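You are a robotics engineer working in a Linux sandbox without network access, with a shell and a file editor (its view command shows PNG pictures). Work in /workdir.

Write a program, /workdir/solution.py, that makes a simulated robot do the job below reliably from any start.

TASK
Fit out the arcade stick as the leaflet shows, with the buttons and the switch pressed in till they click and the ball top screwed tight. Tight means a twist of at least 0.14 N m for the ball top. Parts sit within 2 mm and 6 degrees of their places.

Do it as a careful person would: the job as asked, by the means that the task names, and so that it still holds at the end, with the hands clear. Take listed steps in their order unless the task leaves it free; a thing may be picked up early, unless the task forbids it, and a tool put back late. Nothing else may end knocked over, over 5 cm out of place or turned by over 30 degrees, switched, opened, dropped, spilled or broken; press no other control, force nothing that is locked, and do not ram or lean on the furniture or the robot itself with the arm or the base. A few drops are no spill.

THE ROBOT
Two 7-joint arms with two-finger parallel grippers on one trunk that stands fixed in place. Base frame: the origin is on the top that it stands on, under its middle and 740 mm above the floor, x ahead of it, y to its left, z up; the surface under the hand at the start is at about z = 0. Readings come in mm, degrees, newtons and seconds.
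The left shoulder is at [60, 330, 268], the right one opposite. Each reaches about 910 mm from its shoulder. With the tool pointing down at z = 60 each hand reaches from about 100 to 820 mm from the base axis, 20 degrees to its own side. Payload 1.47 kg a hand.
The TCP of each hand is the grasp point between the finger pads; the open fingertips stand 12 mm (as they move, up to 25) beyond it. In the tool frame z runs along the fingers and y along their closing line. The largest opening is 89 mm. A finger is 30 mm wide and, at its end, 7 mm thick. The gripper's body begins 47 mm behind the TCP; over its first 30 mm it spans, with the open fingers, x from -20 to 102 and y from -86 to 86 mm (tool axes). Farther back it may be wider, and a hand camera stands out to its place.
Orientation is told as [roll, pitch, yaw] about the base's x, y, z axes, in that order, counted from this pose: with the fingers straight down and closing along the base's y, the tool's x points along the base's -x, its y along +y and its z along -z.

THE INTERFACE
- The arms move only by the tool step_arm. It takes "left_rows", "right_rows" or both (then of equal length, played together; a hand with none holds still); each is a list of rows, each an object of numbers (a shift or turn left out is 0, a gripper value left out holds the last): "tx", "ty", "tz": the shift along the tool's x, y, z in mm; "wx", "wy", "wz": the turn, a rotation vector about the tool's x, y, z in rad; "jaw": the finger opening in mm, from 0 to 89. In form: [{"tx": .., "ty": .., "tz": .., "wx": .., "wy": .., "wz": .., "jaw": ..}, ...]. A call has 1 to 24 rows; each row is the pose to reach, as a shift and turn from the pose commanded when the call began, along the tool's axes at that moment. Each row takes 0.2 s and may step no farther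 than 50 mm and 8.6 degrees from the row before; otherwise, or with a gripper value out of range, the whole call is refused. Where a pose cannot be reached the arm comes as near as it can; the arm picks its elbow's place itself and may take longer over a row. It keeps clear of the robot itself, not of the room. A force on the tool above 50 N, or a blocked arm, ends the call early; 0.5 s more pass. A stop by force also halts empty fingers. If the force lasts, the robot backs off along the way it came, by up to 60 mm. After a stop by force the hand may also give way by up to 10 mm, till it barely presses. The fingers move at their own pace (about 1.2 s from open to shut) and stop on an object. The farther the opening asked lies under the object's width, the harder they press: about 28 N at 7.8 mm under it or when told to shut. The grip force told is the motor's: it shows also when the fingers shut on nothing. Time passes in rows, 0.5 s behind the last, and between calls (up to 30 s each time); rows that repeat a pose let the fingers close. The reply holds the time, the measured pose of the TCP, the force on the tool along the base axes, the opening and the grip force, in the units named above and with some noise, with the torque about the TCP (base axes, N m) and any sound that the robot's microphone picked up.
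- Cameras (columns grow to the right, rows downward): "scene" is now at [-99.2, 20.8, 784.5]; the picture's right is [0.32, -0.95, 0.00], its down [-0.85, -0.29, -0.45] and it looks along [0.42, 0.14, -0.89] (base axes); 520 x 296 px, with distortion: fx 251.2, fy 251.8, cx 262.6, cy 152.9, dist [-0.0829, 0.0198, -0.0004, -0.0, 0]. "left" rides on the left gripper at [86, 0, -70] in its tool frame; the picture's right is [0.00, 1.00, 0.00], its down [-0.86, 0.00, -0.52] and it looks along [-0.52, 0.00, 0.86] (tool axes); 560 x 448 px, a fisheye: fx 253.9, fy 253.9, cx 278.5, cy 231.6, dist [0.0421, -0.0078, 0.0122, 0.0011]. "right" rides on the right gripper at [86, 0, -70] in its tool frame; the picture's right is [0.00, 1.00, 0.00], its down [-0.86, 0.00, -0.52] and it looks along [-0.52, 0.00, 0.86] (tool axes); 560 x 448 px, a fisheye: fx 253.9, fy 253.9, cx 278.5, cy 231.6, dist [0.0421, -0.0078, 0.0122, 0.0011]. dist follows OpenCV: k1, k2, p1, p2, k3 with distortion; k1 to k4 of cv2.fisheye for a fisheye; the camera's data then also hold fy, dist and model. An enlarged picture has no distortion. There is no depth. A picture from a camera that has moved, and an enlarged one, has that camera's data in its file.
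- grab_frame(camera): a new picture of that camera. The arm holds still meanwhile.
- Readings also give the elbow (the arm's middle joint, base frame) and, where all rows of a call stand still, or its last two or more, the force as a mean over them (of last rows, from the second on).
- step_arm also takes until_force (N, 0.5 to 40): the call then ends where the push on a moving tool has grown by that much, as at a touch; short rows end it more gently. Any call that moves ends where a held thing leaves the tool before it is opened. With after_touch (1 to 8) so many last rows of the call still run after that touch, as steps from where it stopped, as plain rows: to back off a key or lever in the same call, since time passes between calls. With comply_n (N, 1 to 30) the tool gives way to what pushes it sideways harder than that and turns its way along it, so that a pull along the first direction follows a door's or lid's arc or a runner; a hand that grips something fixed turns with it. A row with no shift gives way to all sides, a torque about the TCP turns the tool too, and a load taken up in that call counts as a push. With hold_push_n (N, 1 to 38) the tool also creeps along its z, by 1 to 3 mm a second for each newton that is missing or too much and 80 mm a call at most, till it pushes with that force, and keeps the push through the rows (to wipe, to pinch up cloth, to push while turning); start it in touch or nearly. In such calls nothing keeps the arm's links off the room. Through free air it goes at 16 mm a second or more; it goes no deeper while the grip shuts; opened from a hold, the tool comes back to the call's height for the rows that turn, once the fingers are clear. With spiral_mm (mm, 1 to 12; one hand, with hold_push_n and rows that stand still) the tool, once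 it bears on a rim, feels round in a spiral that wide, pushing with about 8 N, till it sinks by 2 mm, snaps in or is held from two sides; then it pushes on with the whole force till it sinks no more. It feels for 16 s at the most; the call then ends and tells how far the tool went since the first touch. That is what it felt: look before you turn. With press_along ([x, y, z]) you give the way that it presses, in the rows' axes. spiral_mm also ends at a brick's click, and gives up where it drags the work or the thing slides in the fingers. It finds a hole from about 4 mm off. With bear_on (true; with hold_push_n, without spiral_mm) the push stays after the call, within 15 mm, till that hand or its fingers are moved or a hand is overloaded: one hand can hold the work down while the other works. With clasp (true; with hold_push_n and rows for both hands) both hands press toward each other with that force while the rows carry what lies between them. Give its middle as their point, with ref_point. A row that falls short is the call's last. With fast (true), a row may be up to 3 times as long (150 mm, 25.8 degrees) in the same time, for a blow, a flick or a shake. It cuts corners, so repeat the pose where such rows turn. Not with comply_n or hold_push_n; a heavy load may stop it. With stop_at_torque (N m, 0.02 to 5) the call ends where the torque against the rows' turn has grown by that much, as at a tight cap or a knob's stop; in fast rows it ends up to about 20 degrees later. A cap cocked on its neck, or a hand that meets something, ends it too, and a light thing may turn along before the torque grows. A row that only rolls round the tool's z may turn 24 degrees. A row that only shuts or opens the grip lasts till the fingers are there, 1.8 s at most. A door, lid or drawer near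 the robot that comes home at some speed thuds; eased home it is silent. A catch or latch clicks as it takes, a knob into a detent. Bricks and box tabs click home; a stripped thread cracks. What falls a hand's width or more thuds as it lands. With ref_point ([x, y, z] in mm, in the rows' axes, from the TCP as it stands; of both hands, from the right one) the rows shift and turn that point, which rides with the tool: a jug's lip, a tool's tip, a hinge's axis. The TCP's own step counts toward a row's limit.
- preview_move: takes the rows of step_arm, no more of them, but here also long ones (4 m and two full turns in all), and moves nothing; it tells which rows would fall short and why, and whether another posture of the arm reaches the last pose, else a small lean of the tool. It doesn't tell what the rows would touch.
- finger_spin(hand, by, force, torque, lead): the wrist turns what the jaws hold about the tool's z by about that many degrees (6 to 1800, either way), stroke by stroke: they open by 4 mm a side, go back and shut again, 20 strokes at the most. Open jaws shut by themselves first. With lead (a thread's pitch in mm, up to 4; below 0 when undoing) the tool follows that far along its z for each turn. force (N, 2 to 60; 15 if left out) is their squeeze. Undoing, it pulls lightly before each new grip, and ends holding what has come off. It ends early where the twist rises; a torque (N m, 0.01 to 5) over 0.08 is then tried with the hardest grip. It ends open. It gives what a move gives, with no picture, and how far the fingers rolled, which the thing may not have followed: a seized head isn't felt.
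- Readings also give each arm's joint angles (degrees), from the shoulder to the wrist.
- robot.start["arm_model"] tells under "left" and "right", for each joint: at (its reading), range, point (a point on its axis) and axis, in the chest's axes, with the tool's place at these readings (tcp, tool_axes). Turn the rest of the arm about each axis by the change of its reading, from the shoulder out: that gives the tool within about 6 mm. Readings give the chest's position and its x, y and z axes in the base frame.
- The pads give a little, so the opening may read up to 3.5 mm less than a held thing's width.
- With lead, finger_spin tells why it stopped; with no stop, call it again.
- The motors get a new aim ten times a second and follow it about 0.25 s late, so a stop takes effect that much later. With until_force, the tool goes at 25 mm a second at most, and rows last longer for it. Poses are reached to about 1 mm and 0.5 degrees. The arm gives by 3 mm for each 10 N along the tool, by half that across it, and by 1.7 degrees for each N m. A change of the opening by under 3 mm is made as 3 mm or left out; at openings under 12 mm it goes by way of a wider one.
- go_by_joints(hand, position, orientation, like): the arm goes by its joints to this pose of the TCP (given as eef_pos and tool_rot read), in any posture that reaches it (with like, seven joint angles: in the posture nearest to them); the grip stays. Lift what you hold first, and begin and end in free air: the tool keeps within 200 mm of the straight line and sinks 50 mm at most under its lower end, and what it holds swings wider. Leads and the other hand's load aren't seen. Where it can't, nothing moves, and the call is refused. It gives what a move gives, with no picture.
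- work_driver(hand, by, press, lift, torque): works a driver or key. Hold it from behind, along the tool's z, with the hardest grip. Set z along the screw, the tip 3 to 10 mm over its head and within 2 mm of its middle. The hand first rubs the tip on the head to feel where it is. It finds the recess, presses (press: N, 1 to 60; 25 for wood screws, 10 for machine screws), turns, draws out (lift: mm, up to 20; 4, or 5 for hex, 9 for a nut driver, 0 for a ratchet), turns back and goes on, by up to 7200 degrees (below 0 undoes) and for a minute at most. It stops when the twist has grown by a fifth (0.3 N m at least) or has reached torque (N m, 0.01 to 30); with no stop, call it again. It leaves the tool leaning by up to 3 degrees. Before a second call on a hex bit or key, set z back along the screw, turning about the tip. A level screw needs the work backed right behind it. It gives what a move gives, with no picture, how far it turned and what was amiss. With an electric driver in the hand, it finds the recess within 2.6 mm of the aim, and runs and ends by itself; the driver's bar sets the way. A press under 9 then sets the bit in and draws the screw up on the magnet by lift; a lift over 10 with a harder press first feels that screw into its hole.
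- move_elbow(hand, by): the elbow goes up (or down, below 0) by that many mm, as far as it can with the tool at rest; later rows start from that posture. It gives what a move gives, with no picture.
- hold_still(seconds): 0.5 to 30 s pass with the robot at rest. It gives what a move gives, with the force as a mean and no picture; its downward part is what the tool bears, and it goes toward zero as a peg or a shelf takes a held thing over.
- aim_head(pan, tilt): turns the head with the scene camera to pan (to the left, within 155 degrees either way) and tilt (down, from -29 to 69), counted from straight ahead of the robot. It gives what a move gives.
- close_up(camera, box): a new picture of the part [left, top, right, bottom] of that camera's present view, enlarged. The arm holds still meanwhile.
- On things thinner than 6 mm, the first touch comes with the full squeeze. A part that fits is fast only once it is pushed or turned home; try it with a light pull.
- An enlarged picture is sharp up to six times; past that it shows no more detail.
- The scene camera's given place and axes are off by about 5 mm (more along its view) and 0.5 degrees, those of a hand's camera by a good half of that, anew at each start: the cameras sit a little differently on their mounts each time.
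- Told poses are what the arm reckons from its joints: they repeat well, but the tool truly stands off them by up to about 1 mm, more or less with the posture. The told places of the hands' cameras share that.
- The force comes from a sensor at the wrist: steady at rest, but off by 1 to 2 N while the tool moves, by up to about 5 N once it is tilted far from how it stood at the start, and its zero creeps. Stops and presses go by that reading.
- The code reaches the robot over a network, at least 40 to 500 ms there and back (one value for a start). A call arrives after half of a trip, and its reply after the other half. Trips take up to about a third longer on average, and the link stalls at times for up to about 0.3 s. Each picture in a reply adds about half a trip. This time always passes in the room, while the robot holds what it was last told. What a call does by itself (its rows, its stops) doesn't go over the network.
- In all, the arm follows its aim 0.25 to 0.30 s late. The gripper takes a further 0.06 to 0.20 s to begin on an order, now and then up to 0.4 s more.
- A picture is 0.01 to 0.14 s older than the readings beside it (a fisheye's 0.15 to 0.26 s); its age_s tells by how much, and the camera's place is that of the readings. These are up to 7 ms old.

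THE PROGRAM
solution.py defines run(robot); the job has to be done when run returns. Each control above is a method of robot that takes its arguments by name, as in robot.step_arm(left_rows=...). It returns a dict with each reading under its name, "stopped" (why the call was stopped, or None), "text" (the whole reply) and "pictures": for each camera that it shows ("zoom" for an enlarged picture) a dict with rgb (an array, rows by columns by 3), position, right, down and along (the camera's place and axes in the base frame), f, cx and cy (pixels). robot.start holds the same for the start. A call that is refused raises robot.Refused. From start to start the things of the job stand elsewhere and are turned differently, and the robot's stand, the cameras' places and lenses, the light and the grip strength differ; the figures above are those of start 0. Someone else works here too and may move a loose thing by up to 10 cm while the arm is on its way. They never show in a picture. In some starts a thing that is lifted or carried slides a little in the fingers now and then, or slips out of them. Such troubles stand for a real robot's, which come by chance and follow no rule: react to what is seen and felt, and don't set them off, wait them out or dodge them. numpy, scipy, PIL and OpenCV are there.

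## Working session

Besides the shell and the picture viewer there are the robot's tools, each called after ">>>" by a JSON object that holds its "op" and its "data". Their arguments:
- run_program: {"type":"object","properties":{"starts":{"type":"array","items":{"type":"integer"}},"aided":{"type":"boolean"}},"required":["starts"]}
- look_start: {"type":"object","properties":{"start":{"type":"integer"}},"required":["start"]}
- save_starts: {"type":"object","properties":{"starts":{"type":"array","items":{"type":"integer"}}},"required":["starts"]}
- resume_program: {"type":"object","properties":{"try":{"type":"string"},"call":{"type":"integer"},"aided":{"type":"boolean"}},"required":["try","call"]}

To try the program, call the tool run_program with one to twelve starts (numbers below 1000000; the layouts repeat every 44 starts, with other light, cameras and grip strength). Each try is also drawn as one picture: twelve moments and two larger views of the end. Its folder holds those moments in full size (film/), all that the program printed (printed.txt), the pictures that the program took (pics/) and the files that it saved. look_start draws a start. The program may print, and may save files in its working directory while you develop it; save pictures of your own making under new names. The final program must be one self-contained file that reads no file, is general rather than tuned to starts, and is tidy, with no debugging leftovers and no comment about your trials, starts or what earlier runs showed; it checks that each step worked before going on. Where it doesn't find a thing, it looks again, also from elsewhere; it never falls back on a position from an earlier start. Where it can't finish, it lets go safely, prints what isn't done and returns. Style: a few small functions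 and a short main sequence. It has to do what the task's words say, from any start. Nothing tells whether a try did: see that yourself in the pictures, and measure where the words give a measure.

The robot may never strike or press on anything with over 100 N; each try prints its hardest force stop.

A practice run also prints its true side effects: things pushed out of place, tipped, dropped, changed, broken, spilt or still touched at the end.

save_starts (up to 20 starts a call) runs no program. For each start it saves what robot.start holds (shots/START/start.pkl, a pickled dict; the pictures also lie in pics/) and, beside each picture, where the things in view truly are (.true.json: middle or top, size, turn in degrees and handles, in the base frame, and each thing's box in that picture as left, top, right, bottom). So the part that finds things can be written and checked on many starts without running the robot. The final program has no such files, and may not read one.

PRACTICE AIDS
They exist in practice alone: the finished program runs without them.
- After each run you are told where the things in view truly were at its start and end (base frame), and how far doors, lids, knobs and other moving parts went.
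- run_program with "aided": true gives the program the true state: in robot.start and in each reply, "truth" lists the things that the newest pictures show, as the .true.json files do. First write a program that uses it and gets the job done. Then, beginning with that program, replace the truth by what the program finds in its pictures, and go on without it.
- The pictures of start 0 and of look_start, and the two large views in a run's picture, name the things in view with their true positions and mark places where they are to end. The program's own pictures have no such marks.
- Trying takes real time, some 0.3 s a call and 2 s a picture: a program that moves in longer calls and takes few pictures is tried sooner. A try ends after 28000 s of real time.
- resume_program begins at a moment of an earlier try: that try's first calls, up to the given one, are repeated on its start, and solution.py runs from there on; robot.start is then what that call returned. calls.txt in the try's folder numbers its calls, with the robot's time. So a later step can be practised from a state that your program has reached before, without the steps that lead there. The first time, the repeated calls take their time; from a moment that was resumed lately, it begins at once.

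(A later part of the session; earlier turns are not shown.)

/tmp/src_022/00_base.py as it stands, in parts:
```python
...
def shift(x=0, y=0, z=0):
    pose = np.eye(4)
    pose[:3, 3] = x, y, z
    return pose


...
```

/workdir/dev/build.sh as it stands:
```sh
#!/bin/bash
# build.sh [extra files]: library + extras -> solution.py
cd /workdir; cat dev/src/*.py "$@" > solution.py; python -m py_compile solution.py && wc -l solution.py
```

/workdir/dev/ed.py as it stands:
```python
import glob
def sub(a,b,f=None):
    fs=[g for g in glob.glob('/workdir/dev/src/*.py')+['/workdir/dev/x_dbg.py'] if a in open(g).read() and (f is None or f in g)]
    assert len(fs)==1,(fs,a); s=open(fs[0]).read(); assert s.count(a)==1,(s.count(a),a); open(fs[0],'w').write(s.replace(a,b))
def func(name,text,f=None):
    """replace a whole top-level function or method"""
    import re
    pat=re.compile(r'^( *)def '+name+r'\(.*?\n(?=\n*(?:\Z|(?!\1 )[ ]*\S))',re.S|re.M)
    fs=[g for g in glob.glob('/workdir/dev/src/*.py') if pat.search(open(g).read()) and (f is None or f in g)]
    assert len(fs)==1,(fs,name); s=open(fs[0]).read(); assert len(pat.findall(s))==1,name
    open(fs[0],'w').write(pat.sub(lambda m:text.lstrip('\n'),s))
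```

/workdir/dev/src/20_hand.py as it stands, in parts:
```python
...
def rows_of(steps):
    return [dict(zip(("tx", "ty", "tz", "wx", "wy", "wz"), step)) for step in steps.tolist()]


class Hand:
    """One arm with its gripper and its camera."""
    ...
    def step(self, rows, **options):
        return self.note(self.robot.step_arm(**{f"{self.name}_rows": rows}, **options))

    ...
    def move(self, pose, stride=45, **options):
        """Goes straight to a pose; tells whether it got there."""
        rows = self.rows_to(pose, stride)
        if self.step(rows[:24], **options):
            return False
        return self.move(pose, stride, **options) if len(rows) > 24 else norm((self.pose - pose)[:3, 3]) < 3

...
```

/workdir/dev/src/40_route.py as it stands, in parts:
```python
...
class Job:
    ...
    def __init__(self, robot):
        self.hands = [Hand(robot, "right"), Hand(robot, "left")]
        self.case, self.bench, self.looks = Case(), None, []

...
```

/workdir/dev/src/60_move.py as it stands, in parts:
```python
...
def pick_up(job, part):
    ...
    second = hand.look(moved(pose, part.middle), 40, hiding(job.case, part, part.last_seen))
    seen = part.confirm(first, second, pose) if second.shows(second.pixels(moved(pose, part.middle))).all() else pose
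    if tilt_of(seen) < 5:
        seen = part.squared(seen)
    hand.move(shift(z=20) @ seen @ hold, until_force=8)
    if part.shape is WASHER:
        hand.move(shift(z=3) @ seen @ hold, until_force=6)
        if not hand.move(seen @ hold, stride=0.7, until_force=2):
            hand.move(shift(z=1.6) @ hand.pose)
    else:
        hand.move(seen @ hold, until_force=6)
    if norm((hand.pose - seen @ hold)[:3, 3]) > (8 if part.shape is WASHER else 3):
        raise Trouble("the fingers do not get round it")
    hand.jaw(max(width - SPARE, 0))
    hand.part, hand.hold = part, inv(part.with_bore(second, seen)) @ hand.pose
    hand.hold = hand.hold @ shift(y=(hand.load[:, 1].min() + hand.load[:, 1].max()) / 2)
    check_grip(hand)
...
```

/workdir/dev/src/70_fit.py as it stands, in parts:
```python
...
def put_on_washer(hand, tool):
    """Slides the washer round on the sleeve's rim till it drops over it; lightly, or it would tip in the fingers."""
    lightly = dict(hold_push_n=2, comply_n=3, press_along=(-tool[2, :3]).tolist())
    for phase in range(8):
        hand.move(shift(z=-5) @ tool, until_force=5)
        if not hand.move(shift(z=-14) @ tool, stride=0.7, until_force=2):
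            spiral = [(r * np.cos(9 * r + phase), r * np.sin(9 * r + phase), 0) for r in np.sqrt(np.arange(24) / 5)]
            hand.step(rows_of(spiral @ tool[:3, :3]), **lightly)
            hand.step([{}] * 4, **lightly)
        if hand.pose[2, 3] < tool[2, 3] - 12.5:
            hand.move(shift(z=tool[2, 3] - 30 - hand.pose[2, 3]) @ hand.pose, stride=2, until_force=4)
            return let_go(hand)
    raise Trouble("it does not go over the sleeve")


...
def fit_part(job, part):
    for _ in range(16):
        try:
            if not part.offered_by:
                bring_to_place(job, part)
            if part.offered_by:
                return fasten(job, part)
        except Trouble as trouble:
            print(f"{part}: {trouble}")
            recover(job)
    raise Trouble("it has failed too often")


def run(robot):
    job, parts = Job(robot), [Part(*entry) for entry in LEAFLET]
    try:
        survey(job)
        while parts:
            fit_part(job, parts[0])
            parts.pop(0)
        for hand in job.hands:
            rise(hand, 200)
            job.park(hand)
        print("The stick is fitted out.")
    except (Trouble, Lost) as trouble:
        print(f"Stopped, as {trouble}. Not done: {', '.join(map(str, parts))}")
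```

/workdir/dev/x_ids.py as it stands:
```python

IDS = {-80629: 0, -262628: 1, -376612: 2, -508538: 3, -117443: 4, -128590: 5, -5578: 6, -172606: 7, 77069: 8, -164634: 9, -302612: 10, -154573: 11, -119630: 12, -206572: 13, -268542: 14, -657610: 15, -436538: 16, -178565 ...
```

```bash
cd /workdir && for s in 11 3 6; do echo "--- $s"; grep -n -A200 "picked" runs/030_start$s/log.txt | sed -n '/inspect/,$p' | awk '/washer/{f=1} f' | cut -c1-190 | head -60; done
```

```text
--- 11
32-== the black washer call 117 t=190
33-   merit the black washer 0.97
34-   merit the black sleeve 0.17
35-  inspect 121 [584. 464.   0.] left [585.9 462.8   0.5] t0.3
36-    124 step {'until_force': 10} [582.6 464.4  70. ] F [-0.3  0.1  0.4] w 50.0  
37-  confirm 126 [585.4 463.3   1.4] t0.8 moved [-0.4  0.5  0.8] err [-0.5  0.3  1.4] tilt 0
38-    127 step {'until_force': 8} [583.  465.2  45.9] F [-0.1 -0.2  0.4] w 50.0  
39-    128 step {'until_force': 6} [582.6 464.5  29.5] F [-0.1 -0.2  0.3] w 50.0  
40-    129 step {'until_force': 2} [582.2 464.8  27.4] F [-0.2 -0.5  0.6] w 50.0 stopped in row 5 (left hand): the force on the tool changed  
41-  ! 131 pick_up it is not in the fingers
42-   merit the black washer 0.99
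43-   merit the black sleeve 0.17
44-  inspect 136 [582.7 465.1   0. ] left [585.9 460.5   0.1] t0.5
45-    139 step {'until_force': 10} [583.6 457.7  69.9] F [ 0.5 -0.3 -0.1] w 50.0  
46-  confirm 141 [585.8 460.7   0.1] t0.5 moved [-0.1  0.2 -0.1] err [-0.2  0.7  0.1] tilt 0
47-    142 step {'until_force': 8} [583.4 458.7  44.6] F [0.2 0.  0. ] w 50.0  
48-    143 step {'until_force': 6} [583.4 458.9  27.9] F [ 0.2 -0.1  0.1] w 50.0  
49-    144 step {'until_force': 2} [584.  458.2  27.6] F [ 0.1 -0.3  0.6] w 49.7 stopped in row 3 (left hand): the force on the tool changed  
50:  picked 147 left hold [-2.3 -2.3 29.4] t142.0 lean 38 w 35.6
51-  case [339.8 120.4] 0.20 moved 0.9
52-  load 153 foot moved [0.  0.4 0. ] turn [-0.  0.  0.] err [ 0.2  0.2 -0.8] tilt 0
53-    155 step {'until_force': 8} [326.3 205.3 127.3] F [ 0.3 -0.2  0.2] w 35.6  
54-    156 step {'until_force': 5} [329.1 205.4 116.7] F [ 0.3 -0.1  0.2] w 35.6  
55-    157 step {'until_force': 2} [328.9 204.6 112.3] F [0.1 0.1 0.6] w 35.6 stopped in row 10 (left hand): the force on the tool changed 
56-    158 step {'hold_push_n': 2, 'comply_n': 3, 'press_along': [-0.6156614753256581, -5.897699437936678e-18, 0.7880107536067223]} [328.8 205.3 107.5] F [-2.8 -1.   0.4] w 35.6  
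57-    159 step {'hold_push_n': 2, 'comply_n': 3, 'press_along': [-0.6156614753256581, -5.897699437936678e-18, 0.7880107536067223]} [329.1 205.4 106.3] F [-3.4 -0.5  0.9] w 35.6  
58-    160 step {'until_force': 4} [328.9 205.7 103.1] F [-0.8 -0.4  0.2] w 36.0 stopped in row 4 (left hand): the force on the tool changed  
59-    163 step {'until_force': 8} [329.  206.  121.3] F [ 0.1 -0.2 -0.1] w 36.0  
60-    164 step {'until_force': 5} [327.5 206.7 117.1] F [ 0.2 -0.2  0.1] w 36.0  
61-    165 step {'until_force': 2} [327.6 206.5 111.7] F [0.5 0.1 0.3] w 36.0 stopped in row 10 (left hand): the force on the tool changed 
62-    166 step {'hold_push_n': 2, 'comply_n': 3, 'press_along': [-0.6156614753256581, -5.897699437936678e-18, 0.7880107536067223]} [328.5 206.  103.5] F [-2.7 -2.  -0.1] w 35.6  
63-    167 step {'hold_push_n': 2, 'comply_n': 3, 'press_along': [-0.6156614753256581, -5.897699437936678e-18, 0.7880107536067223]} [328.2 206.5 102.1] F [-0.7 -1.5  0.6] w 36.0  
64-    168 step {'until_force': 4} [328.2 206.6  91.8] F [ 0.  -0.1  0.2] w 36.0  
65-    171 step {'until_force': 8} [328.2 207.  121.3] F [0.4 0.  0.1] w 36.0  
66-    172 step {'until_force': 5} [326.2 206.  116.8] F [0.2 0.1 0.1] w 35.6  
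67-    173 step {'until_force': 2} [326.4 205.6 112.2] F [ 0.2 -0.2  0.9] w 36.0 stopped in row 9 (left hand): the force on the tool changed  
68-    174 step {'hold_push_n': 2, 'comply_n': 3, 'press_along': [-0.6156614753256581, -5.897699437936678e-18, 0.7880107536067223]} [328.5 205.8 109.1] F [-2.8 -2.1  1. ] w 35.6  
69-    175 step {'hold_push_n': 2, 'comply_n': 3, 'press_along': [-0.6156614753256581, -5.897699437936678e-18, 0.7880107536067223]} [328.1 206.3 107.8] F [-0.9 -1.1  0.4] w 36.0  
70-    176 step {'until_force': 4} [328.2 206.3  91.7] F [0.1 0.  0. ] w 36.0  
71-    179 step {'until_force': 8} [328.3 206.6 121.5] F [ 0.2 -0.1  0. ] w 36.0  
72-    180 step {'until_force': 5} [325.8 204.5 116.5] F [-0.1 -0.2  0.2] w 36.0  
73-    181 step {'until_force': 2} [326.1 203.8 112.5] F [ 0.  -0.1  0. ] w 36.0 stopped in row 8 (left hand): the force on the tool changed  
74-    182 step {'hold_push_n': 2, 'comply_n': 3, 'press_along': [-0.6156614753256581, -5.897699437936678e-18, 0.7880107536067223]} [324.7 204.  108.6] F [-2.2 -0.2  0.2] w 26.3 stopped in r
75-    185 step {'until_force': 8} [325.4 204.3 121.9] F [ 0.2 -0.1 -0.1] w 25.9  
76-    186 step {'until_force': 5} [327.8 203.8 115.9] F [ 0.  -0.1  0. ] w 25.9  
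77-    187 step {'until_force': 2} [327.8 203.9 107.3] F [ 0.3 -0.1  0.2] w 25.9  
78-    188 step {'until_force': 4} [328.1 203.8  92.1] F [0.2 0.1 0. ] w 25.9  
79-    191 step {'until_force': 8} [327.5 203.9 120.6] F [0.2 0.1 0. ] w 25.9  
80-    192 step {'until_force': 5} [326.7 205.4 116.6] F [ 0.4  0.2 -0.1] w 25.9  
81-    193 step {'until_force': 2} [327.2 204.8 107.8] F [0.3 0.  0.3] w 25.9  
82-    194 step {'until_force': 4} [327.3 204.8  91.1] F [0.2 0.  0.2] w 25.9  
83-    198 step {'until_force': 4} [328.5 208.3  82.2] F [ 0.1 -0.1  0.7] w 22.0 stopped in row 9 (left hand): the force on the tool changed  
84-  touch 0.0
85-  seat 202 0.4 shares ['0.82', '0.82', '0.81']
86-calls 202 cpu 22 wall 522
--- 3
28-== the black washer call 114 t=180
29-   merit the black washer 0.94
30-   merit the black sleeve 0.17
31-  inspect 118 [512. 320.   0.] left [512.6 320.7  -0.4] t0.2
32-    121 step {'until_force': 10} [510.8 322.7  69. ] F [-0.2 -0.4  0.3] w 49.5  
33-  confirm 123 [512.4 321.    0.1] t0.5 moved [-0.2  0.3  0.6] err [0.4 1.  0.1] tilt 0
34-    124 step {'until_force': 8} [511.2 323.8  44.7] F [ 0.  -0.3  0.3] w 49.5  
35-    125 step {'until_force': 6} [510.  324.1  27.9] F [-0.1 -0.3  0.7] w 49.5  
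36-    126 step {'until_force': 2} [510.8 324.2  27.3] F [ 0.  -0.4  0.8] w 49.5 stopped in row 3 (left hand): the force on the tool changed  
37-  ! 128 pick_up it is not in the fingers
38-   merit the black washer 1.00
39-   merit the black sleeve 0.14
40-  inspect 133 [511.7 324.4   0. ] left [515.6 320.6   0.4] t0.3
41-    136 step {'until_force': 10} [513.7 318.   69.7] F [ 0.  -0.3 -0.1] w 49.5  
42-  confirm 138 [515.4 320.2   0.9] t0.5 moved [-0.2 -0.4  0.6] err [0.4 0.2 0.9] tilt 0
43-    139 step {'until_force': 8} [514.1 317.4  44.8] F [-0.1 -0.1 -0.2] w 49.5  
44-    140 step {'until_force': 6} [514.1 317.4  29.1] F [ 0.  -0.1 -0.4] w 49.5  
45-    141 step {'until_force': 2} [514.1 317.5  27.3] F [ 0.  -0.2 -0.2] w 49.5 stopped in row 5 (left hand): the force on the tool changed  
46-  ! 143 pick_up it is not in the fingers
47-   merit the black washer 0.97
48-   merit the black sleeve 0.19
49-  inspect 148 [514.4 317.2   0. ] left [517.5 319.4   0.3] t0.3
50-    151 step {'until_force': 10} [514.7 319.8  70.1] F [ 0.1 -0.3 -0.2] w 49.5  
51-  confirm 153 [518.1 319.2   1. ] t0.7 moved [ 0.6 -0.2  0.8] err [0.1 0.2 1. ] tilt 0
52-    154 step {'until_force': 8} [515.1 320.2  45.8] F [ 0.  -0.1  0.1] w 49.5  
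53-    155 step {'until_force': 6} [514.9 319.7  29.1] F [ 0.1 -0.1  0.1] w 49.5  
54-    156 step {'until_force': 2} [514.8 319.8  27.4] F [-0.2  0.   0.2] w 49.5 stopped in row 4 (left hand): the force on the tool changed  
55-    158 step {} [514.3 319.4  30.9] F [-0.4  0.1  1.2] w 26.0 stopped in row 2 (left hand): the held thing left the tool;  
56-  ! 158 pick_up it is not in the fingers
57-   merit the black washer 1.00
58-   merit the black sleeve 0.20
59-  inspect 163 [514.3 319.4   0. ] left [517.6 309.6   0.4] t0.4
60-    166 step {'until_force': 10} [515.1 308.1  69.9] F [ 0.  -0.3 -0.2] w 49.9  
61-  confirm 168 [517.7 309.7   0.5] t0.5 moved [0.1 0.1 0.1] err [-0.3  0.6  0.5] tilt 0
62-    169 step {'until_force': 8} [514.2 307.2  44.7] F [-0.3 -0.1 -0.2] w 49.9  
63-    170 step {'until_force': 6} [515.7 308.3  28.1] F [-0.1 -0.2 -0.1] w 49.9  
64-    171 step {'until_force': 2} [514.5 308.6  27.3] F [-0.2 -0.4  0.2] w 49.9 stopped in row 5 (left hand): the force on the tool changed  
65:  picked 174 left hold [-2.7 -1.7 28.3] t141.9 lean 38 w 36.1
66-  ~ swing 175 left it found no way [  5.  -8.   1. 147. -70.  22.  98.] -> [  32.    2.    0.  131.   42.   63. -128.] [330.5  11.  155. ]
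67-  case [341.1 -79.7] 0.15 moved 0.7
68-  load 181 foot moved [-0.   0.  -1.1] turn [ 0. -0. -0.] err [0.7 0.  1.7] tilt 0
69-    183 step {'until_force': 8} [329.7   9.5 124.6] F [ 0.1 -0.1 -0.6] w 36.1  
70-    184 step {'until_force': 5} [333.   10.  114.9] F [ 0.1 -0.1 -0.2] w 36.1  
71-    185 step {'until_force': 2} [332.6  10.1 112. ] F [ 0.1 -0.2  0.2] w 36.1 stopped in row 7 (left hand): the force on the tool changed  
72-    186 step {'hold_push_n': 2, 'comply_n': 3, 'press_along': [-0.6170358751407488, 0.004120363312667061, 0.7869242348507657]} [331.6  10.3 107.2] F [-3.1 -1.6  0.8] w 36.1  
73-    187 step {'hold_push_n': 2, 'comply_n': 3, 'press_along': [-0.6170358751407488, 0.004120363312667061, 0.7869242348507657]} [331.6  10.5 105.2] F [-2.3 -1.5  0.6] w 36.1  
74-    188 step {'until_force': 4} [331.6  10.4 101.5] F [-2.  -0.6 -0.7] w 36.1 stopped in row 4 (left hand): the force on the tool changed  
75-    191 step {'until_force': 8} [332.1  11.  118.6] F [-2.7 -2.  -1.9] w 36.1  
76-    192 step {'until_force': 5} [331.6  11.1 116.2] F [-2.8 -2.   0.4] w 36.1  
77-    193 step {'until_force': 2} [331.4  11.1 113.9] F [-1.1 -0.7  0. ] w 36.1 stopped in row 5 (left hand): the force on the tool changed  
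78-    194 step {'hold_push_n': 2, 'comply_n': 3, 'press_along': [-0.6170358751407488, 0.004120363312667061, 0.7869242348507657]} [330.9  10.8  96.1] F [-2.2 -2.3  0.3] w 36.1  
79-    195 step {'hold_push_n': 2, 'comply_n': 3, 'press_along': [-0.6170358751407488, 0.004120363312667061, 0.7869242348507657]} [331.1  10.9  94.8] F [-2.1 -1.9  0.5] w 36.1  
80-    196 step {'until_force': 4} [331.2  10.9  89.4] F [-2.3 -1.4  0.8] w 36.1  
81-    199 step {'until_force': 8} [333.7  14.6 118.6] F [-0.1 -0.4 -0.2] w 26.0 stopped in row 16 (left hand): the held thing left the tool; 
82-  ! 199 move it slipped out of the fingers
83-    203 step {'until_force': 4} [328.5   8.4  96.3] F [0. 0. 0.] w 22.0  
84-    204 step {'until_force': 4} [329.2   8.   82.1] F [0.1 0.1 1. ] w 22.0 stopped in row 7 (left hand): the force on the tool changed  
85-  touch -0.1
86-  seat 208 0.2 shares ['0.90', '0.90', '0.90']
87-calls 208 cpu 25 wall 491
--- 6
29-== the black washer call 121 t=192
30-    posture 125 [  80.    0. -168.   80.    0.  100.    0.] [49.6, -0.3, -137.4, 79.7, -0.1, 100.2, 0.3]
31-   merit the black washer 0.90
32-   merit the black sleeve 0.38
33-  inspect 131 [185.4 164.   55. ] left [184.8 163.1  55.9] t1.1
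34-    134 step {'until_force': 10} [187.5 165.  125. ] F [0.2 0.  0.1] w 50.4  
35-  confirm 136 [184.9 164.2  54.9] t1.6 moved [ 0.1  1.1 -1. ] err [ 0.9 -0.8 -0.1] tilt 0
36-    137 step {'until_force': 8} [187.7 166.   99.9] F [0.1 0.2 0.4] w 50.4  
37-    138 step {'until_force': 6} [187.2 166.   82.1] F [-0.4  0.3  1.8] w 50.4  
38-    139 step {'until_force': 2} [187.4 165.9  82.1] F [0.2 0.3 0.7] w 50.4 stopped in row 3 (left hand): the force on the tool changed  
39-  ! 141 pick_up it is not in the fingers
40-   merit the black washer 0.14
41-  inspect 146 [189.  165.7  55. ] None
42-survey 191 [238.6 120.    0. ] t0.0
43-   merit the black washer 0.79
44-   merit the black sleeve 0.40
45-  inspect 194 [188. 160.  57.] left [183.1 162.7  56.9] t2.9
46-    posture 198 [-88.2   0.    0.   79.9   0.  100.2   0. ] [69.2, -0.3, -157.2, 79.4, -0.3, 100.5, -0.1]
47-    203 step {'until_force': 10} [184.6 159.5 126.3] F [0.2 0.2 0.1] w 49.2  
48-  confirm 205 [185.4 163.9  53.2] t2.2 moved [ 2.3  1.1 -3.7] err [ 1.5 -0.1 -1.8] tilt 0
49-    206 step {'until_force': 8} [187.3 161.   97.3] F [0.2 0.  0.5] w 49.2  
50-    207 step {'until_force': 6} [187.4 161.6  82.2] F [-0.3  0.3  0.4] w 49.2 stopped in row 1 (right hand): the force on the tool changed 
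51-    208 step {'until_force': 2} [187.6 161.6  82.1] F [-0.2  0.4  0.9] w 49.7 stopped in row 3 (right hand): the force on the tool changed 
52:  picked 211 right hold [ 1.6 -2.9 30.7] t141.8 lean 38 w 37.5
53-  case [241.9 119.9] 0.28 moved 3.3
54-  load 216 foot moved [-0.1  0.9 -3.5] turn [-0. -0.  0.] err [ 1.2 -0.3 -1.3] tilt 7
55-    218 step {'until_force': 8} [228.2 206.6 125.5] F [0.1 0.1 0.3] w 37.5  
56-    219 step {'until_force': 5} [230.4 206.9 115.5] F [ 0.   0.3 -0.1] w 37.5  
57-    220 step {'until_force': 2} [230.7 206.6 109.9] F [0.1 0.  0.6] w 37.5 stopped in row 11 (right hand): the force on the tool change 
58-    221 step {'hold_push_n': 2, 'comply_n': 3, 'press_along': [-0.6184083953575541, -0.001371578327195807, 0.7858556962472103]} [229.7 206.5 106.7] F [-2.7  0.7  0.3] w 37.3  
59-    222 step {'hold_push_n': 2, 'comply_n': 3, 'press_along': [-0.6184083953575541, -0.001371578327195807, 0.7858556962472103]} [229.8 206.7 105.2] F [-2.7  0.7  1.1] w 37.3  
60-    223 step {'until_force': 4} [229.5 206.6  98.7] F [-2.6  0.  -0.5] w 37.3 stopped in row 5 (right hand): the force on the tool changed 
61-    226 step {'until_force': 8} [230.1 206.7 119.8] F [-3.7  0.5 -1.5] w 37.3  
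62-    227 step {'until_force': 5} [230.  207.2 116.4] F [-3.4 -1.1  0.6] w 37.3  
63-    228 step {'until_force': 2} [230.  207.2 116.2] F [-1.2  0.  -0.3] w 37.3 stopped in row 3 (right hand): the force on the tool changed 
64-    229 step {'hold_push_n': 2, 'comply_n': 3, 'press_along': [-0.6184083953575541, -0.001371578327195807, 0.7858556962472103]} [230.  206.8 109. ] F [-2.9 -3.7  2.8] w 37.3  
65-    230 step {'hold_push_n': 2, 'comply_n': 3, 'press_along': [-0.6184083953575541, -0.001371578327195807, 0.7858556962472103]} [229.9 206.8 109.1] F [-2.2 -1.3  1.5] w 37.3  
66-    231 step {'until_force': 5} [231.  208.  115.3] F [ 0.1 -0.4  0.2] w 37.3  
67-    232 step {'until_force': 2} [229.6 208.4 109.4] F [0.  0.2 0.1] w 37.3 stopped in row 12 (right hand): the force on the tool change 
68-    233 step {'hold_push_n': 2, 'comply_n': 3, 'press_along': [-0.6184083953575541, -0.001371578327195807, 0.7858556962472103]} [229.1 208.8 100. ] F [-1.5 -2.3  0.7] w 36.8  
69-    234 step {'hold_push_n': 2, 'comply_n': 3, 'press_along': [-0.6184083953575541, -0.001371578327195807, 0.7858556962472103]} [229.2 209.1  98.6] F [-1.1 -2.3  0.4] w 36.8  
70-    235 step {'until_force': 4} [229.2 209.   96.4] F [-0.9 -0.4  0.1] w 36.8 stopped in row 4 (right hand): the force on the tool changed 
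71-    238 step {'until_force': 8} [228.7 209.7 119.8] F [0.  0.4 0. ] w 36.8  
72-    239 step {'until_force': 5} [227.4 207.3 115.6] F [-0.1  0.1  0.2] w 36.8  
73-    240 step {'until_force': 2} [227.5 206.9 106.2] F [-0.1  0.   0.2] w 36.8  
74-    241 step {'until_force': 4} [227.4 207.6  89. ] F [-0.4 -0.1 -0.1] w 36.8  
75-    244 step {'until_force': 8} [227.7 207.4 119.8] F [ 0.1  0.1 -0.2] w 36.8  
76-    245 step {'until_force': 5} [227.6 205.5 115.6] F [0.1 0.2 0.1] w 36.8  
77-    246 step {'until_force': 2} [228.1 205.5 108.9] F [-0.3  0.   0.7] w 36.8 stopped in row 13 (right hand): the force on the tool change 
78-    247 step {'hold_push_n': 2, 'comply_n': 3, 'press_along': [-0.6184083953575541, -0.001371578327195807, 0.7858556962472103]} [230.  206.6 108.8] F [-0.5 -0.1  1.7] w 36.8  
79-    248 step {'hold_push_n': 2, 'comply_n': 3, 'press_along': [-0.6184083953575541, -0.001371578327195807, 0.7858556962472103]} [230.  206.9 108.8] F [-0.1 -0.1  2.6] w 36.8  
80-    249 step {'until_force': 5} [227.6 205.  113.8] F [-0.1  0.   0.1] w 36.8  
81-    250 step {'until_force': 2} [227.6 205.7 108.7] F [ 0.1 -0.2  0.9] w 36.8 stopped in row 12 (right hand): the force on the tool change 
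82-    251 step {'hold_push_n': 2, 'comply_n': 3, 'press_along': [-0.6184083953575541, -0.001371578327195807, 0.7858556962472103]} [228.4 207.3 108.6] F [ 0.  -0.2  1.1] w 36.8  
83-    252 step {'hold_push_n': 2, 'comply_n': 3, 'press_along': [-0.6184083953575541, -0.001371578327195807, 0.7858556962472103]} [228.3 207.6 108.5] F [ 0.  -0.1  2.7] w 36.8  
84-    253 step {'until_force': 5} [227.4 205.9 114.2] F [-0.2  0.4  0. ] w 36.8  
85-    254 step {'until_force': 2} [227.1 205.9 108.9] F [-0.1  0.   1. ] w 36.8 stopped in row 11 (right hand): the force on the tool change 
86-    255 step {'hold_push_n': 2, 'comply_n': 3, 'press_along': [-0.6184083953575541, -0.001371578327195807, 0.7858556962472103]} [225.9 207.4 108.6] F [0.2 0.2 0.6] w 36.8  
87-    256 step {'hold_push_n': 2, 'comply_n': 3, 'press_along': [-0.6184083953575541, -0.001371578327195807, 0.7858556962472103]} [226.1 207.4 108.5] F [0.4 0.2 2.6] w 36.8  
88-    257 step {'until_force': 5} [227.6 205.  113.5] F [0.1 0.2 0. ] w 36.8  
```

```bash
cd /workdir && python - <<'EOF'
import sys; sys.path.insert(0,'/workdir/dev')
from ed import *
sub('''            hand.step(rows_of(spiral @ tool[:3, :3]), **lightly)''','''            hand.step(rows_of(spiral @ tool[:3, :3] * (1 + phase / 14)), **lightly)''')
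sub('''hand.move(shift(z=1.6) @ hand.pose)''','''hand.move(shift(z=1) @ hand.pose)''')
sub('''        self.hands = [Hand(robot, "right"), Hand(robot, "left")]
''','''        self.robot, self.hands = robot, [Hand(robot, "right"), Hand(robot, "left")]
''')
sub('''        except Trouble as trouble:
            print(f"{part}: {trouble}")''','''        except (Trouble, job.robot.Refused) as trouble:
            print(f"{part}: {trouble}")''')
sub('''    except (Trouble, Lost) as trouble:
        print(f"Stopped''','''    except (Trouble, Lost, robot.Refused) as trouble:
        print(f"Stopped''')
EOF
cat > dev/x_cfg.py <<'EOF'

CFG = {}
BUDGET = 2400
DROP, SEED = (0.5, 1), 5
EOF
dev/build.sh dev/x_ids.py dev/x_cfg.py dev/x_dbg.py
```

```text
1524 solution.py
```

>>> {"op": "run_program", "data": {"starts": [6,11,13,14,16,18], "aided": true}}

```text
start 6: the program ran to its end; ended at 3172 s after 1765 calls; force stops 0; side effects: stick button on the floor; stick switch on the floor; picture: runs/031_start6/film.png
truly, at the start (base frame, mm): shaft sleeve middle [410.0, 354.0, 16.0], turned 91.0 degrees; dust washer middle [224.0, 334.0, 13.0], turned 90.0 degrees; large arcade button middle [398.0, -151.0, 14.0], turned 14.0 degrees; large arcade button middle [401.0, 475.0, 14.0], turned 38.0 degrees; large arcade button middle [170.0, -86.0, 18.0], turned 69.0 degrees; large arcade button middle [331.0, 468.0, 14.0], turned 144.0 degrees; large arcade button middle [350.0, -257.0, 14.0], turned -73.0 degrees; large arcade button middle [43.0, -103.0, 14.0], turned 5.0 degrees; large arcade button middle [393.0, 409.0, 14.0], turned -132.0 degrees; large arcade button middle [374.0, 160.0, 14.0], turned -108.0 degrees; small arcade button middle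 [259.0, -248.0, 14.0], turned -125.0 degrees; small arcade button middle [176.0, 384.0, 18.0], turned -107.0 degrees; small arcade button middle [381.0, 7.0, 14.0], turned 11.0 degrees; rocker switch middle [34.0, -192.0, 8.0], turned 101.0 degrees; ball top middle [180.0, 468.0, 17.0], turned 56.0 degrees; leaflet middle [519.0, 120.0, 133.0], turned -90.0 degrees
truly, at the end (base frame, mm): shaft sleeve middle [228.0, 208.0, 68.0], turned 110.0 degrees; dust washer middle [229.0, 209.0, 56.0], turned 90.0 degrees; large arcade button middle [245.0, 118.0, 50.0], turned -18.0 degrees; large arcade button middle [212.0, 1.0, 50.0], turned -3.0 degrees; large arcade button middle [204.0, 118.0, 50.0], turned -153.0 degrees; large arcade button middle [218.0, 79.0, 50.0], turned 176.0 degrees; large arcade button middle [259.0, 40.0, 50.0], turned -160.0 degrees; large arcade button middle [463.0, -232.0, 14.0], turned -166.0 degrees; large arcade button middle [259.0, 79.0, 50.0], turned 12.0 degrees; small arcade button middle [307.0, 20.0, 50.0], turned -129.0 degrees; small arcade button middle [307.0, 58.0, 50.0], turned 41.0 degrees; small arcade button middle [307.0, 96.0, 50.0], turned 145.0 degrees; rocker switch middle [-1648.0, -494.0, -732.0], turned -154.0 degrees; ball top middle [228.0, 208.0, 101.0], turned -130.0 degrees
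The stick is fitted out.

start 11: the program ran to its end; ended at 3383 s after 1892 calls; force stops 0; side effects: stick button on the floor; picture: runs/031_start11/film.png
truly, at the start (base frame, mm): shaft sleeve middle [486.0, 176.0, 16.0], turned -125.0 degrees; dust washer middle [304.0, 333.0, 13.0], turned 89.0 degrees; large arcade button middle [126.0, -43.0, 14.0], turned -163.0 degrees; large arcade button middle [413.0, 334.0, 18.0], turned 23.0 degrees; large arcade button middle [182.0, -118.0, 14.0], turned -145.0 degrees; large arcade button middle [476.0, 48.0, 14.0], turned -163.0 degrees; large arcade button middle [113.0, 55.0, 14.0], turned 142.0 degrees; large arcade button middle [502.0, -136.0, 14.0], turned 59.0 degrees; large arcade button middle [190.0, 481.0, 14.0], turned 148.0 degrees; large arcade button middle [356.0, -78.0, 18.0], turned -125.0 degrees; small arcade button middle [230.0, -225.0, 14.0], turned -134.0 degrees; small arcade button middle [495.0, 420.0, 14.0], turned -16.0 degrees; small arcade button middle [346.0, -285.0, 14.0], turned 18.0 degrees; rocker switch middle [162.0, 143.0, 8.0], turned 113.0 degrees; ball top middle [406.0, 455.0, 17.0], turned 96.0 degrees; arcade stick case middle [340.0, 120.0, 46.0], turned -90.0 degrees
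truly, at the end (base frame, mm): 
The stick is fitted out.

start 13: the program ran to its end; ended at 2626 s after 1411 calls; force stops 0; side effects: none; picture: runs/031_start13/film.png
truly, at the start (base frame, mm): shaft sleeve middle [181.0, 344.0, 16.0], turned 133.0 degrees; dust washer middle [324.0, 284.0, 13.0], turned 90.0 degrees; large arcade button middle [347.0, -256.0, 16.0], turned -178.0 degrees; large arcade button middle [202.0, 71.0, 14.0], turned 28.0 degrees; large arcade button middle [406.0, -197.0, 18.0], turned -102.0 degrees; large arcade button middle [470.0, 149.0, 14.0], turned -79.0 degrees; large arcade button middle [277.0, -267.0, 14.0], turned -162.0 degrees; large arcade button middle [309.0, -156.0, 18.0], turned 59.0 degrees; large arcade button middle [495.0, 217.0, 14.0], turned 85.0 degrees; large arcade button middle [413.0, -313.0, 14.0], turned 130.0 degrees; small arcade button middle [404.0, -127.0, 18.0], turned 115.0 degrees; small arcade button middle [378.0, 408.0, 14.0], turned -52.0 degrees; small arcade button middle [114.0, 116.0, 14.0], turned -54.0 degrees; rocker switch middle [169.0, -170.0, 8.0], turned -103.0 degrees; ball top middle [307.0, 413.0, 17.0], turned -149.0 degrees; kitting tray middle [352.0, -175.0, 4.0], turned -90.0 degrees
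truly, at the end (base frame, mm): shaft sleeve middle [327.0, 158.0, 68.0], turned 98.0 degrees; dust washer middle [327.0, 157.0, 56.0], turned 151.0 degrees; large arcade button middle [317.0, -10.0, 50.0], turned 162.0 degrees; large arcade button middle [311.0, -49.0, 50.0], turned 121.0 degrees; large arcade button middle [358.0, -10.0, 50.0], turned -92.0 degrees; large arcade button middle [352.0, -49.0, 50.0], turned 149.0 degrees; large arcade button middle [303.0, 68.0, 50.0], turned -79.0 degrees; large arcade button middle [317.0, 29.0, 50.0], turned 23.0 degrees; large arcade button middle [344.0, 68.0, 50.0], turned -97.0 degrees; large arcade button middle [358.0, 29.0, 50.0], turned 70.0 degrees; small arcade button middle [406.0, -30.0, 50.0], turned -141.0 degrees; small arcade button middle [406.0, 8.0, 50.0], turned -169.0 degrees; small arcade button middle [406.0, 46.0, 50.0], turned -153.0 degrees; rocker switch middle [405.0, 182.0, 51.0], turned -90.0 degrees; ball top middle [327.0, 158.0, 101.0], turned 119.0 degrees
The stick is fitted out.

start 14: the program ran to its end; ended at 3254 s after 1582 calls; force stops 0; side effects: none; picture: runs/031_start14/film.png
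truly, at the start (base frame, mm): shaft sleeve middle [464.0, 174.0, 16.0], turned 1.0 degrees; dust washer middle [324.0, 234.0, 13.0], turned 90.0 degrees; large arcade button middle [301.0, -258.0, 18.0], turned 58.0 degrees; large arcade button middle [115.0, 152.0, 14.0], turned 40.0 degrees; large arcade button middle [98.0, -198.0, 14.0], turned 120.0 degrees; large arcade button middle [153.0, 250.0, 14.0], turned -45.0 degrees; large arcade button middle [562.0, -318.0, 14.0], turned 161.0 degrees; large arcade button middle [192.0, -35.0, 14.0], turned -126.0 degrees; large arcade button middle [262.0, 290.0, 18.0], turned -62.0 degrees; large arcade button middle [316.0, -188.0, 18.0], turned 12.0 degrees; small arcade button middle [420.0, -351.0, 14.0], turned 86.0 degrees; small arcade button middle [440.0, 235.0, 18.0], turned -42.0 degrees; small arcade button middle [159.0, -237.0, 14.0], turned -148.0 degrees; rocker switch middle [250.0, -212.0, 13.0], turned 46.0 degrees; ball top middle [553.0, 280.0, 17.0], turned 142.0 degrees; leaflet middle [612.0, -30.0, 133.0], turned -89.0 degrees
truly, at the end (base frame, mm): shaft sleeve middle [327.0, 108.0, 68.0], turned 9.0 degrees; dust washer middle [327.0, 108.0, 56.0], turned 75.0 degrees; large arcade button middle [319.0, -60.0, 50.0], turned 72.0 degrees; large arcade button middle [360.0, -20.0, 50.0], turned -32.0 degrees; large arcade button middle [360.0, -59.0, 50.0], turned 120.0 degrees; large arcade button middle [319.0, -21.0, 50.0], turned -26.0 degrees; large arcade button middle [304.0, 18.0, 50.0], turned 131.0 degrees; large arcade button middle [354.0, -98.0, 50.0], turned -72.0 degrees; large arcade button middle [345.0, 19.0, 50.0], turned -100.0 degrees; large arcade button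 middle [316.0, -151.0, 18.0], turned 30.0 degrees; small arcade button middle [408.0, -79.0, 50.0], turned 82.0 degrees; small arcade button middle [175.0, 80.0, 14.0], turned -168.0 degrees; small arcade button middle [408.0, -3.0, 50.0], turned -175.0 degrees; rocker switch middle [405.0, 133.0, 51.0], turned 90.0 degrees; ball top middle [327.0, 109.0, 101.0], turned 70.0 degrees
The stick is fitted out.

start 16: the program ran to its end; ended at 3366 s after 1948 calls; force stops 0; side effects: none; picture: runs/031_start16/film.png
truly, at the start (base frame, mm): shaft sleeve middle [244.0, 166.0, 10.0], turned -88.0 degrees; dust washer middle [303.0, 180.0, 13.0], turned 89.0 degrees; large arcade button middle [203.0, -298.0, 18.0], turned 13.0 degrees; large arcade button middle [130.0, -33.0, 14.0], turned 10.0 degrees; large arcade button middle [324.0, -406.0, 14.0], turned -151.0 degrees; large arcade button middle [114.0, 167.0, 14.0], turned -44.0 degrees; large arcade button middle [327.0, -226.0, 18.0], turned 88.0 degrees; large arcade button middle [91.0, -174.0, 14.0], turned 180.0 degrees; large arcade button middle [95.0, 52.0, 14.0], turned -142.0 degrees; large arcade button middle [517.0, -356.0, 14.0], turned -134.0 degrees; small arcade button middle [424.0, -72.0, 14.0], turned -28.0 degrees; small arcade button middle [298.0, 325.0, 14.0], turned 140.0 degrees; small arcade button middle [392.0, -282.0, 18.0], turned 16.0 degrees; rocker switch middle [233.0, -366.0, 8.0], turned -45.0 degrees; ball top middle [224.0, 344.0, 17.0], turned 174.0 degrees; leaflet middle [574.0, -81.0, 133.0], turned -88.0 degrees
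truly, at the end (base frame, mm): shaft sleeve middle [403.0, -178.0, 6.0], turned -128.0 degrees; dust washer middle [297.0, 137.0, 6.0], turned 103.0 degrees; large arcade button middle [269.0, -110.0, 50.0], turned -93.0 degrees; large arcade button middle [74.0, -33.0, 16.0], turned 70.0 degrees; large arcade button middle [310.0, -110.0, 50.0], turned 110.0 degrees; large arcade button middle [269.0, -71.0, 50.0], turned -93.0 degrees; large arcade button middle [255.0, -32.0, 50.0], turned 63.0 degrees; large arcade button middle [304.0, -149.0, 50.0], turned -108.0 degrees; large arcade button middle [296.0, -32.0, 50.0], turned 143.0 degrees; large arcade button middle [263.0, -149.0, 50.0], turned -99.0 degrees; small arcade button middle [358.0, -54.0, 50.0], turned -85.0 degrees; small arcade button middle [358.0, -92.0, 50.0], turned 147.0 degrees; small arcade button middle [358.0, -130.0, 50.0], turned -48.0 degrees; rocker switch middle [289.0, 43.0, 63.0], turned -178.0 degrees; ball top middle [278.0, 58.0, 101.0], turned 52.0 degrees
The stick is fitted out.

start 18: the program ran to its end; ended at 2225 s after 1078 calls; force stops 0; side effects: none; picture: runs/031_start18/film.png
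truly, at the start (base frame, mm): shaft sleeve middle [208.0, 130.0, 16.0], turned -177.0 degrees; dust washer middle [324.0, 134.0, 13.0], turned 90.0 degrees; large arcade button middle [482.0, -61.0, 14.0], turned -163.0 degrees; large arcade button middle [157.0, 184.0, 14.0], turned -40.0 degrees; large arcade button middle [170.0, -69.0, 14.0], turned -20.0 degrees; large arcade button middle [324.0, 269.0, 14.0], turned 138.0 degrees; large arcade button middle [520.0, -330.0, 14.0], turned 1.0 degrees; large arcade button middle [354.0, -478.0, 14.0], turned -51.0 degrees; large arcade button middle [152.0, -14.0, 14.0], turned 176.0 degrees; large arcade button middle [159.0, -261.0, 14.0], turned -144.0 degrees; small arcade button middle [515.0, -395.0, 14.0], turned -42.0 degrees; small arcade button middle [483.0, 65.0, 14.0], turned -151.0 degrees; small arcade button middle [297.0, -327.0, 18.0], turned 73.0 degrees; rocker switch middle [388.0, -346.0, 12.0], turned 171.0 degrees; ball top middle [248.0, 273.0, 17.0], turned -90.0 degrees; leaflet middle [628.0, -64.0, 133.0], turned -92.0 degrees
truly, at the end (base frame, mm): shaft sleeve middle [327.0, 8.0, 68.0], turned -173.0 degrees; dust washer middle [327.0, 8.0, 56.0], turned -56.0 degrees; large arcade button middle [318.0, -160.0, 50.0], turned -105.0 degrees; large arcade button middle [359.0, -120.0, 50.0], turned 165.0 degrees; large arcade button middle [359.0, -159.0, 50.0], turned -151.0 degrees; large arcade button middle [318.0, -121.0, 50.0], turned 140.0 degrees; large arcade button middle [304.0, -82.0, 50.0], turned 96.0 degrees; large arcade button middle [354.0, -198.0, 50.0], turned -22.0 degrees; large arcade button middle [345.0, -81.0, 50.0], turned 117.0 degrees; large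 arcade button middle [313.0, -199.0, 50.0], turned 139.0 degrees; small arcade button middle [407.0, -103.0, 50.0], turned 54.0 degrees; small arcade button middle [407.0, -141.0, 50.0], turned 137.0 degrees; small arcade button middle [407.0, -179.0, 50.0], turned 3.0 degrees; rocker switch middle [405.0, 33.0, 51.0], turned -90.0 degrees; ball top middle [327.0, 8.0, 101.0], turned -140.0 degrees
The stick is fitted out.
```

```bash
cd /workdir; for s in 6 11 13 14 16 18; do echo "--- $s drops $(grep -c DROP runs/031_start$s/log.txt)"; grep -E "^==|GAVE UP" runs/031_start$s/log.txt | grep -B1 "GAVE UP" | cut -c1-120; done; cat dev/an.py
```

```text
--- 6 drops 10
== the purple switch call 70 t=103
  ! GAVE UP 199 it is nowhere to be seen
--
== the green large button call 701 t=1169
  ! GAVE UP 1041 it has failed too often
--
== the blue large button call 1284 t=2246
  ! GAVE UP 1402 it is nowhere to be seen
--- 11 drops 10
== the purple switch call 70 t=104
  ! GAVE UP 215 it is nowhere to be seen
== the white small button call 215 t=332
  ! GAVE UP 291 it has failed too often
--
== the blue large button call 395 t=655
  ! GAVE UP 728 it has failed too often
--
== the green large button call 939 t=1628
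  ! GAVE UP 1281 it has failed too often
--
== the red large button call 1448 t=2540
  ! GAVE UP 1566 it is nowhere to be seen
--- 13 drops 10
--- 14 drops 6
== the orange small button call 214 t=441
  ! GAVE UP 393 it has failed too often
--
== the red large button call 1013 t=1888
  ! GAVE UP 1176 it is nowhere to be seen
--- 16 drops 9
== the purple switch call 70 t=104
  ! GAVE UP 168 it has failed too often
--
== the red large button call 587 t=987
  ! GAVE UP 737 it has failed too often
--
== the black sleeve call 963 t=1606
  ! GAVE UP 1274 it has failed too often
== the black washer call 1274 t=2149
  ! GAVE UP 1756 it has failed too often
--- 18 drops 6
# an.py RUNNO [starts]: anomalies only
import sys,glob,re,numpy as np
for d in sorted(glob.glob(f'/workdir/runs/{sys.argv[1]}_start*'),key=lambda d:int(d.split('start')[-1])):
    if sys.argv[2:] and d.split('start')[-1] not in sys.argv[2:]: continue
    try: L=open(d+'/log.txt').read().split('\n')
    except OSError: print(d,'no log'); continue
    print('#####',d.split('/')[-1],L[-2]); blocks=[]
    for l in L:
        if l.startswith('=='): blocks.append([l])
        elif blocks: blocks[-1].append(l)
    ns=[int(re.search(r'call (\d+)',b[0])[1]) for b in blocks]+[int(L[-2].split()[1])]; row=[]
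    for k,b in enumerate(blocks):
        t='\n'.join(b); notes=[]
        for l in b:
            l=re.sub(' +',' ',l).strip()
            if l.startswith('!') and not re.search(r'short.*155\. \]',l): notes.append(l[:110])
            m=re.search(r'^(confirm|load) (\d+).* err \[([^\]]*)\]',l)
            if m and np.abs(np.array(m[3].split(),float)).max()>1.6: notes.append(f'{m[1]} {m[2]} err {m[3]}')
            m=re.search(r'^load (\d+) foot moved \[([^\]]*)\] turn \[([^\]]*)\]',l)
            if m and (np.abs(np.array(m[2].split(),float)).max()>1.6 or np.abs(np.array(m[3].split(),float)).max()>2.5): notes.append(l[:80])
            if l.startswith('case') and float(l.split()[-1])>1.5 or l.startswith('survey'): notes.append(l)
            if l.startswith('seat'):
                if abs(float(l.split()[2]))>1.5 and 'ball' not in b[0] or max(map(float,re.findall(r"'([\d.]+)'",l)))<0.55: notes.append(l)
            if l.startswith('touch') and not -0.8<float(l.split()[1])<2.5: notes.append(l)
            if 'thud' in l or 'crack' in l: notes.append(l[:12]+l[-20:])
        name=b[0][7:b[0].index(' call')].replace(' button','').replace('large','L').replace('small','S')
        tag=''.join(f' {c}{t.count(w)}' for c,w,n in (('p','picked',1),('i','inspect',1),('s','spiral',0),('r','~ swing',0)) if t.count(w)>n)
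        row.append(f'{name}:{ns[k+1]-ns[k]}{tag}')
        if notes: print('  ',name,'|',' | '.join(notes))
    print('  ',', '.join(row))
```

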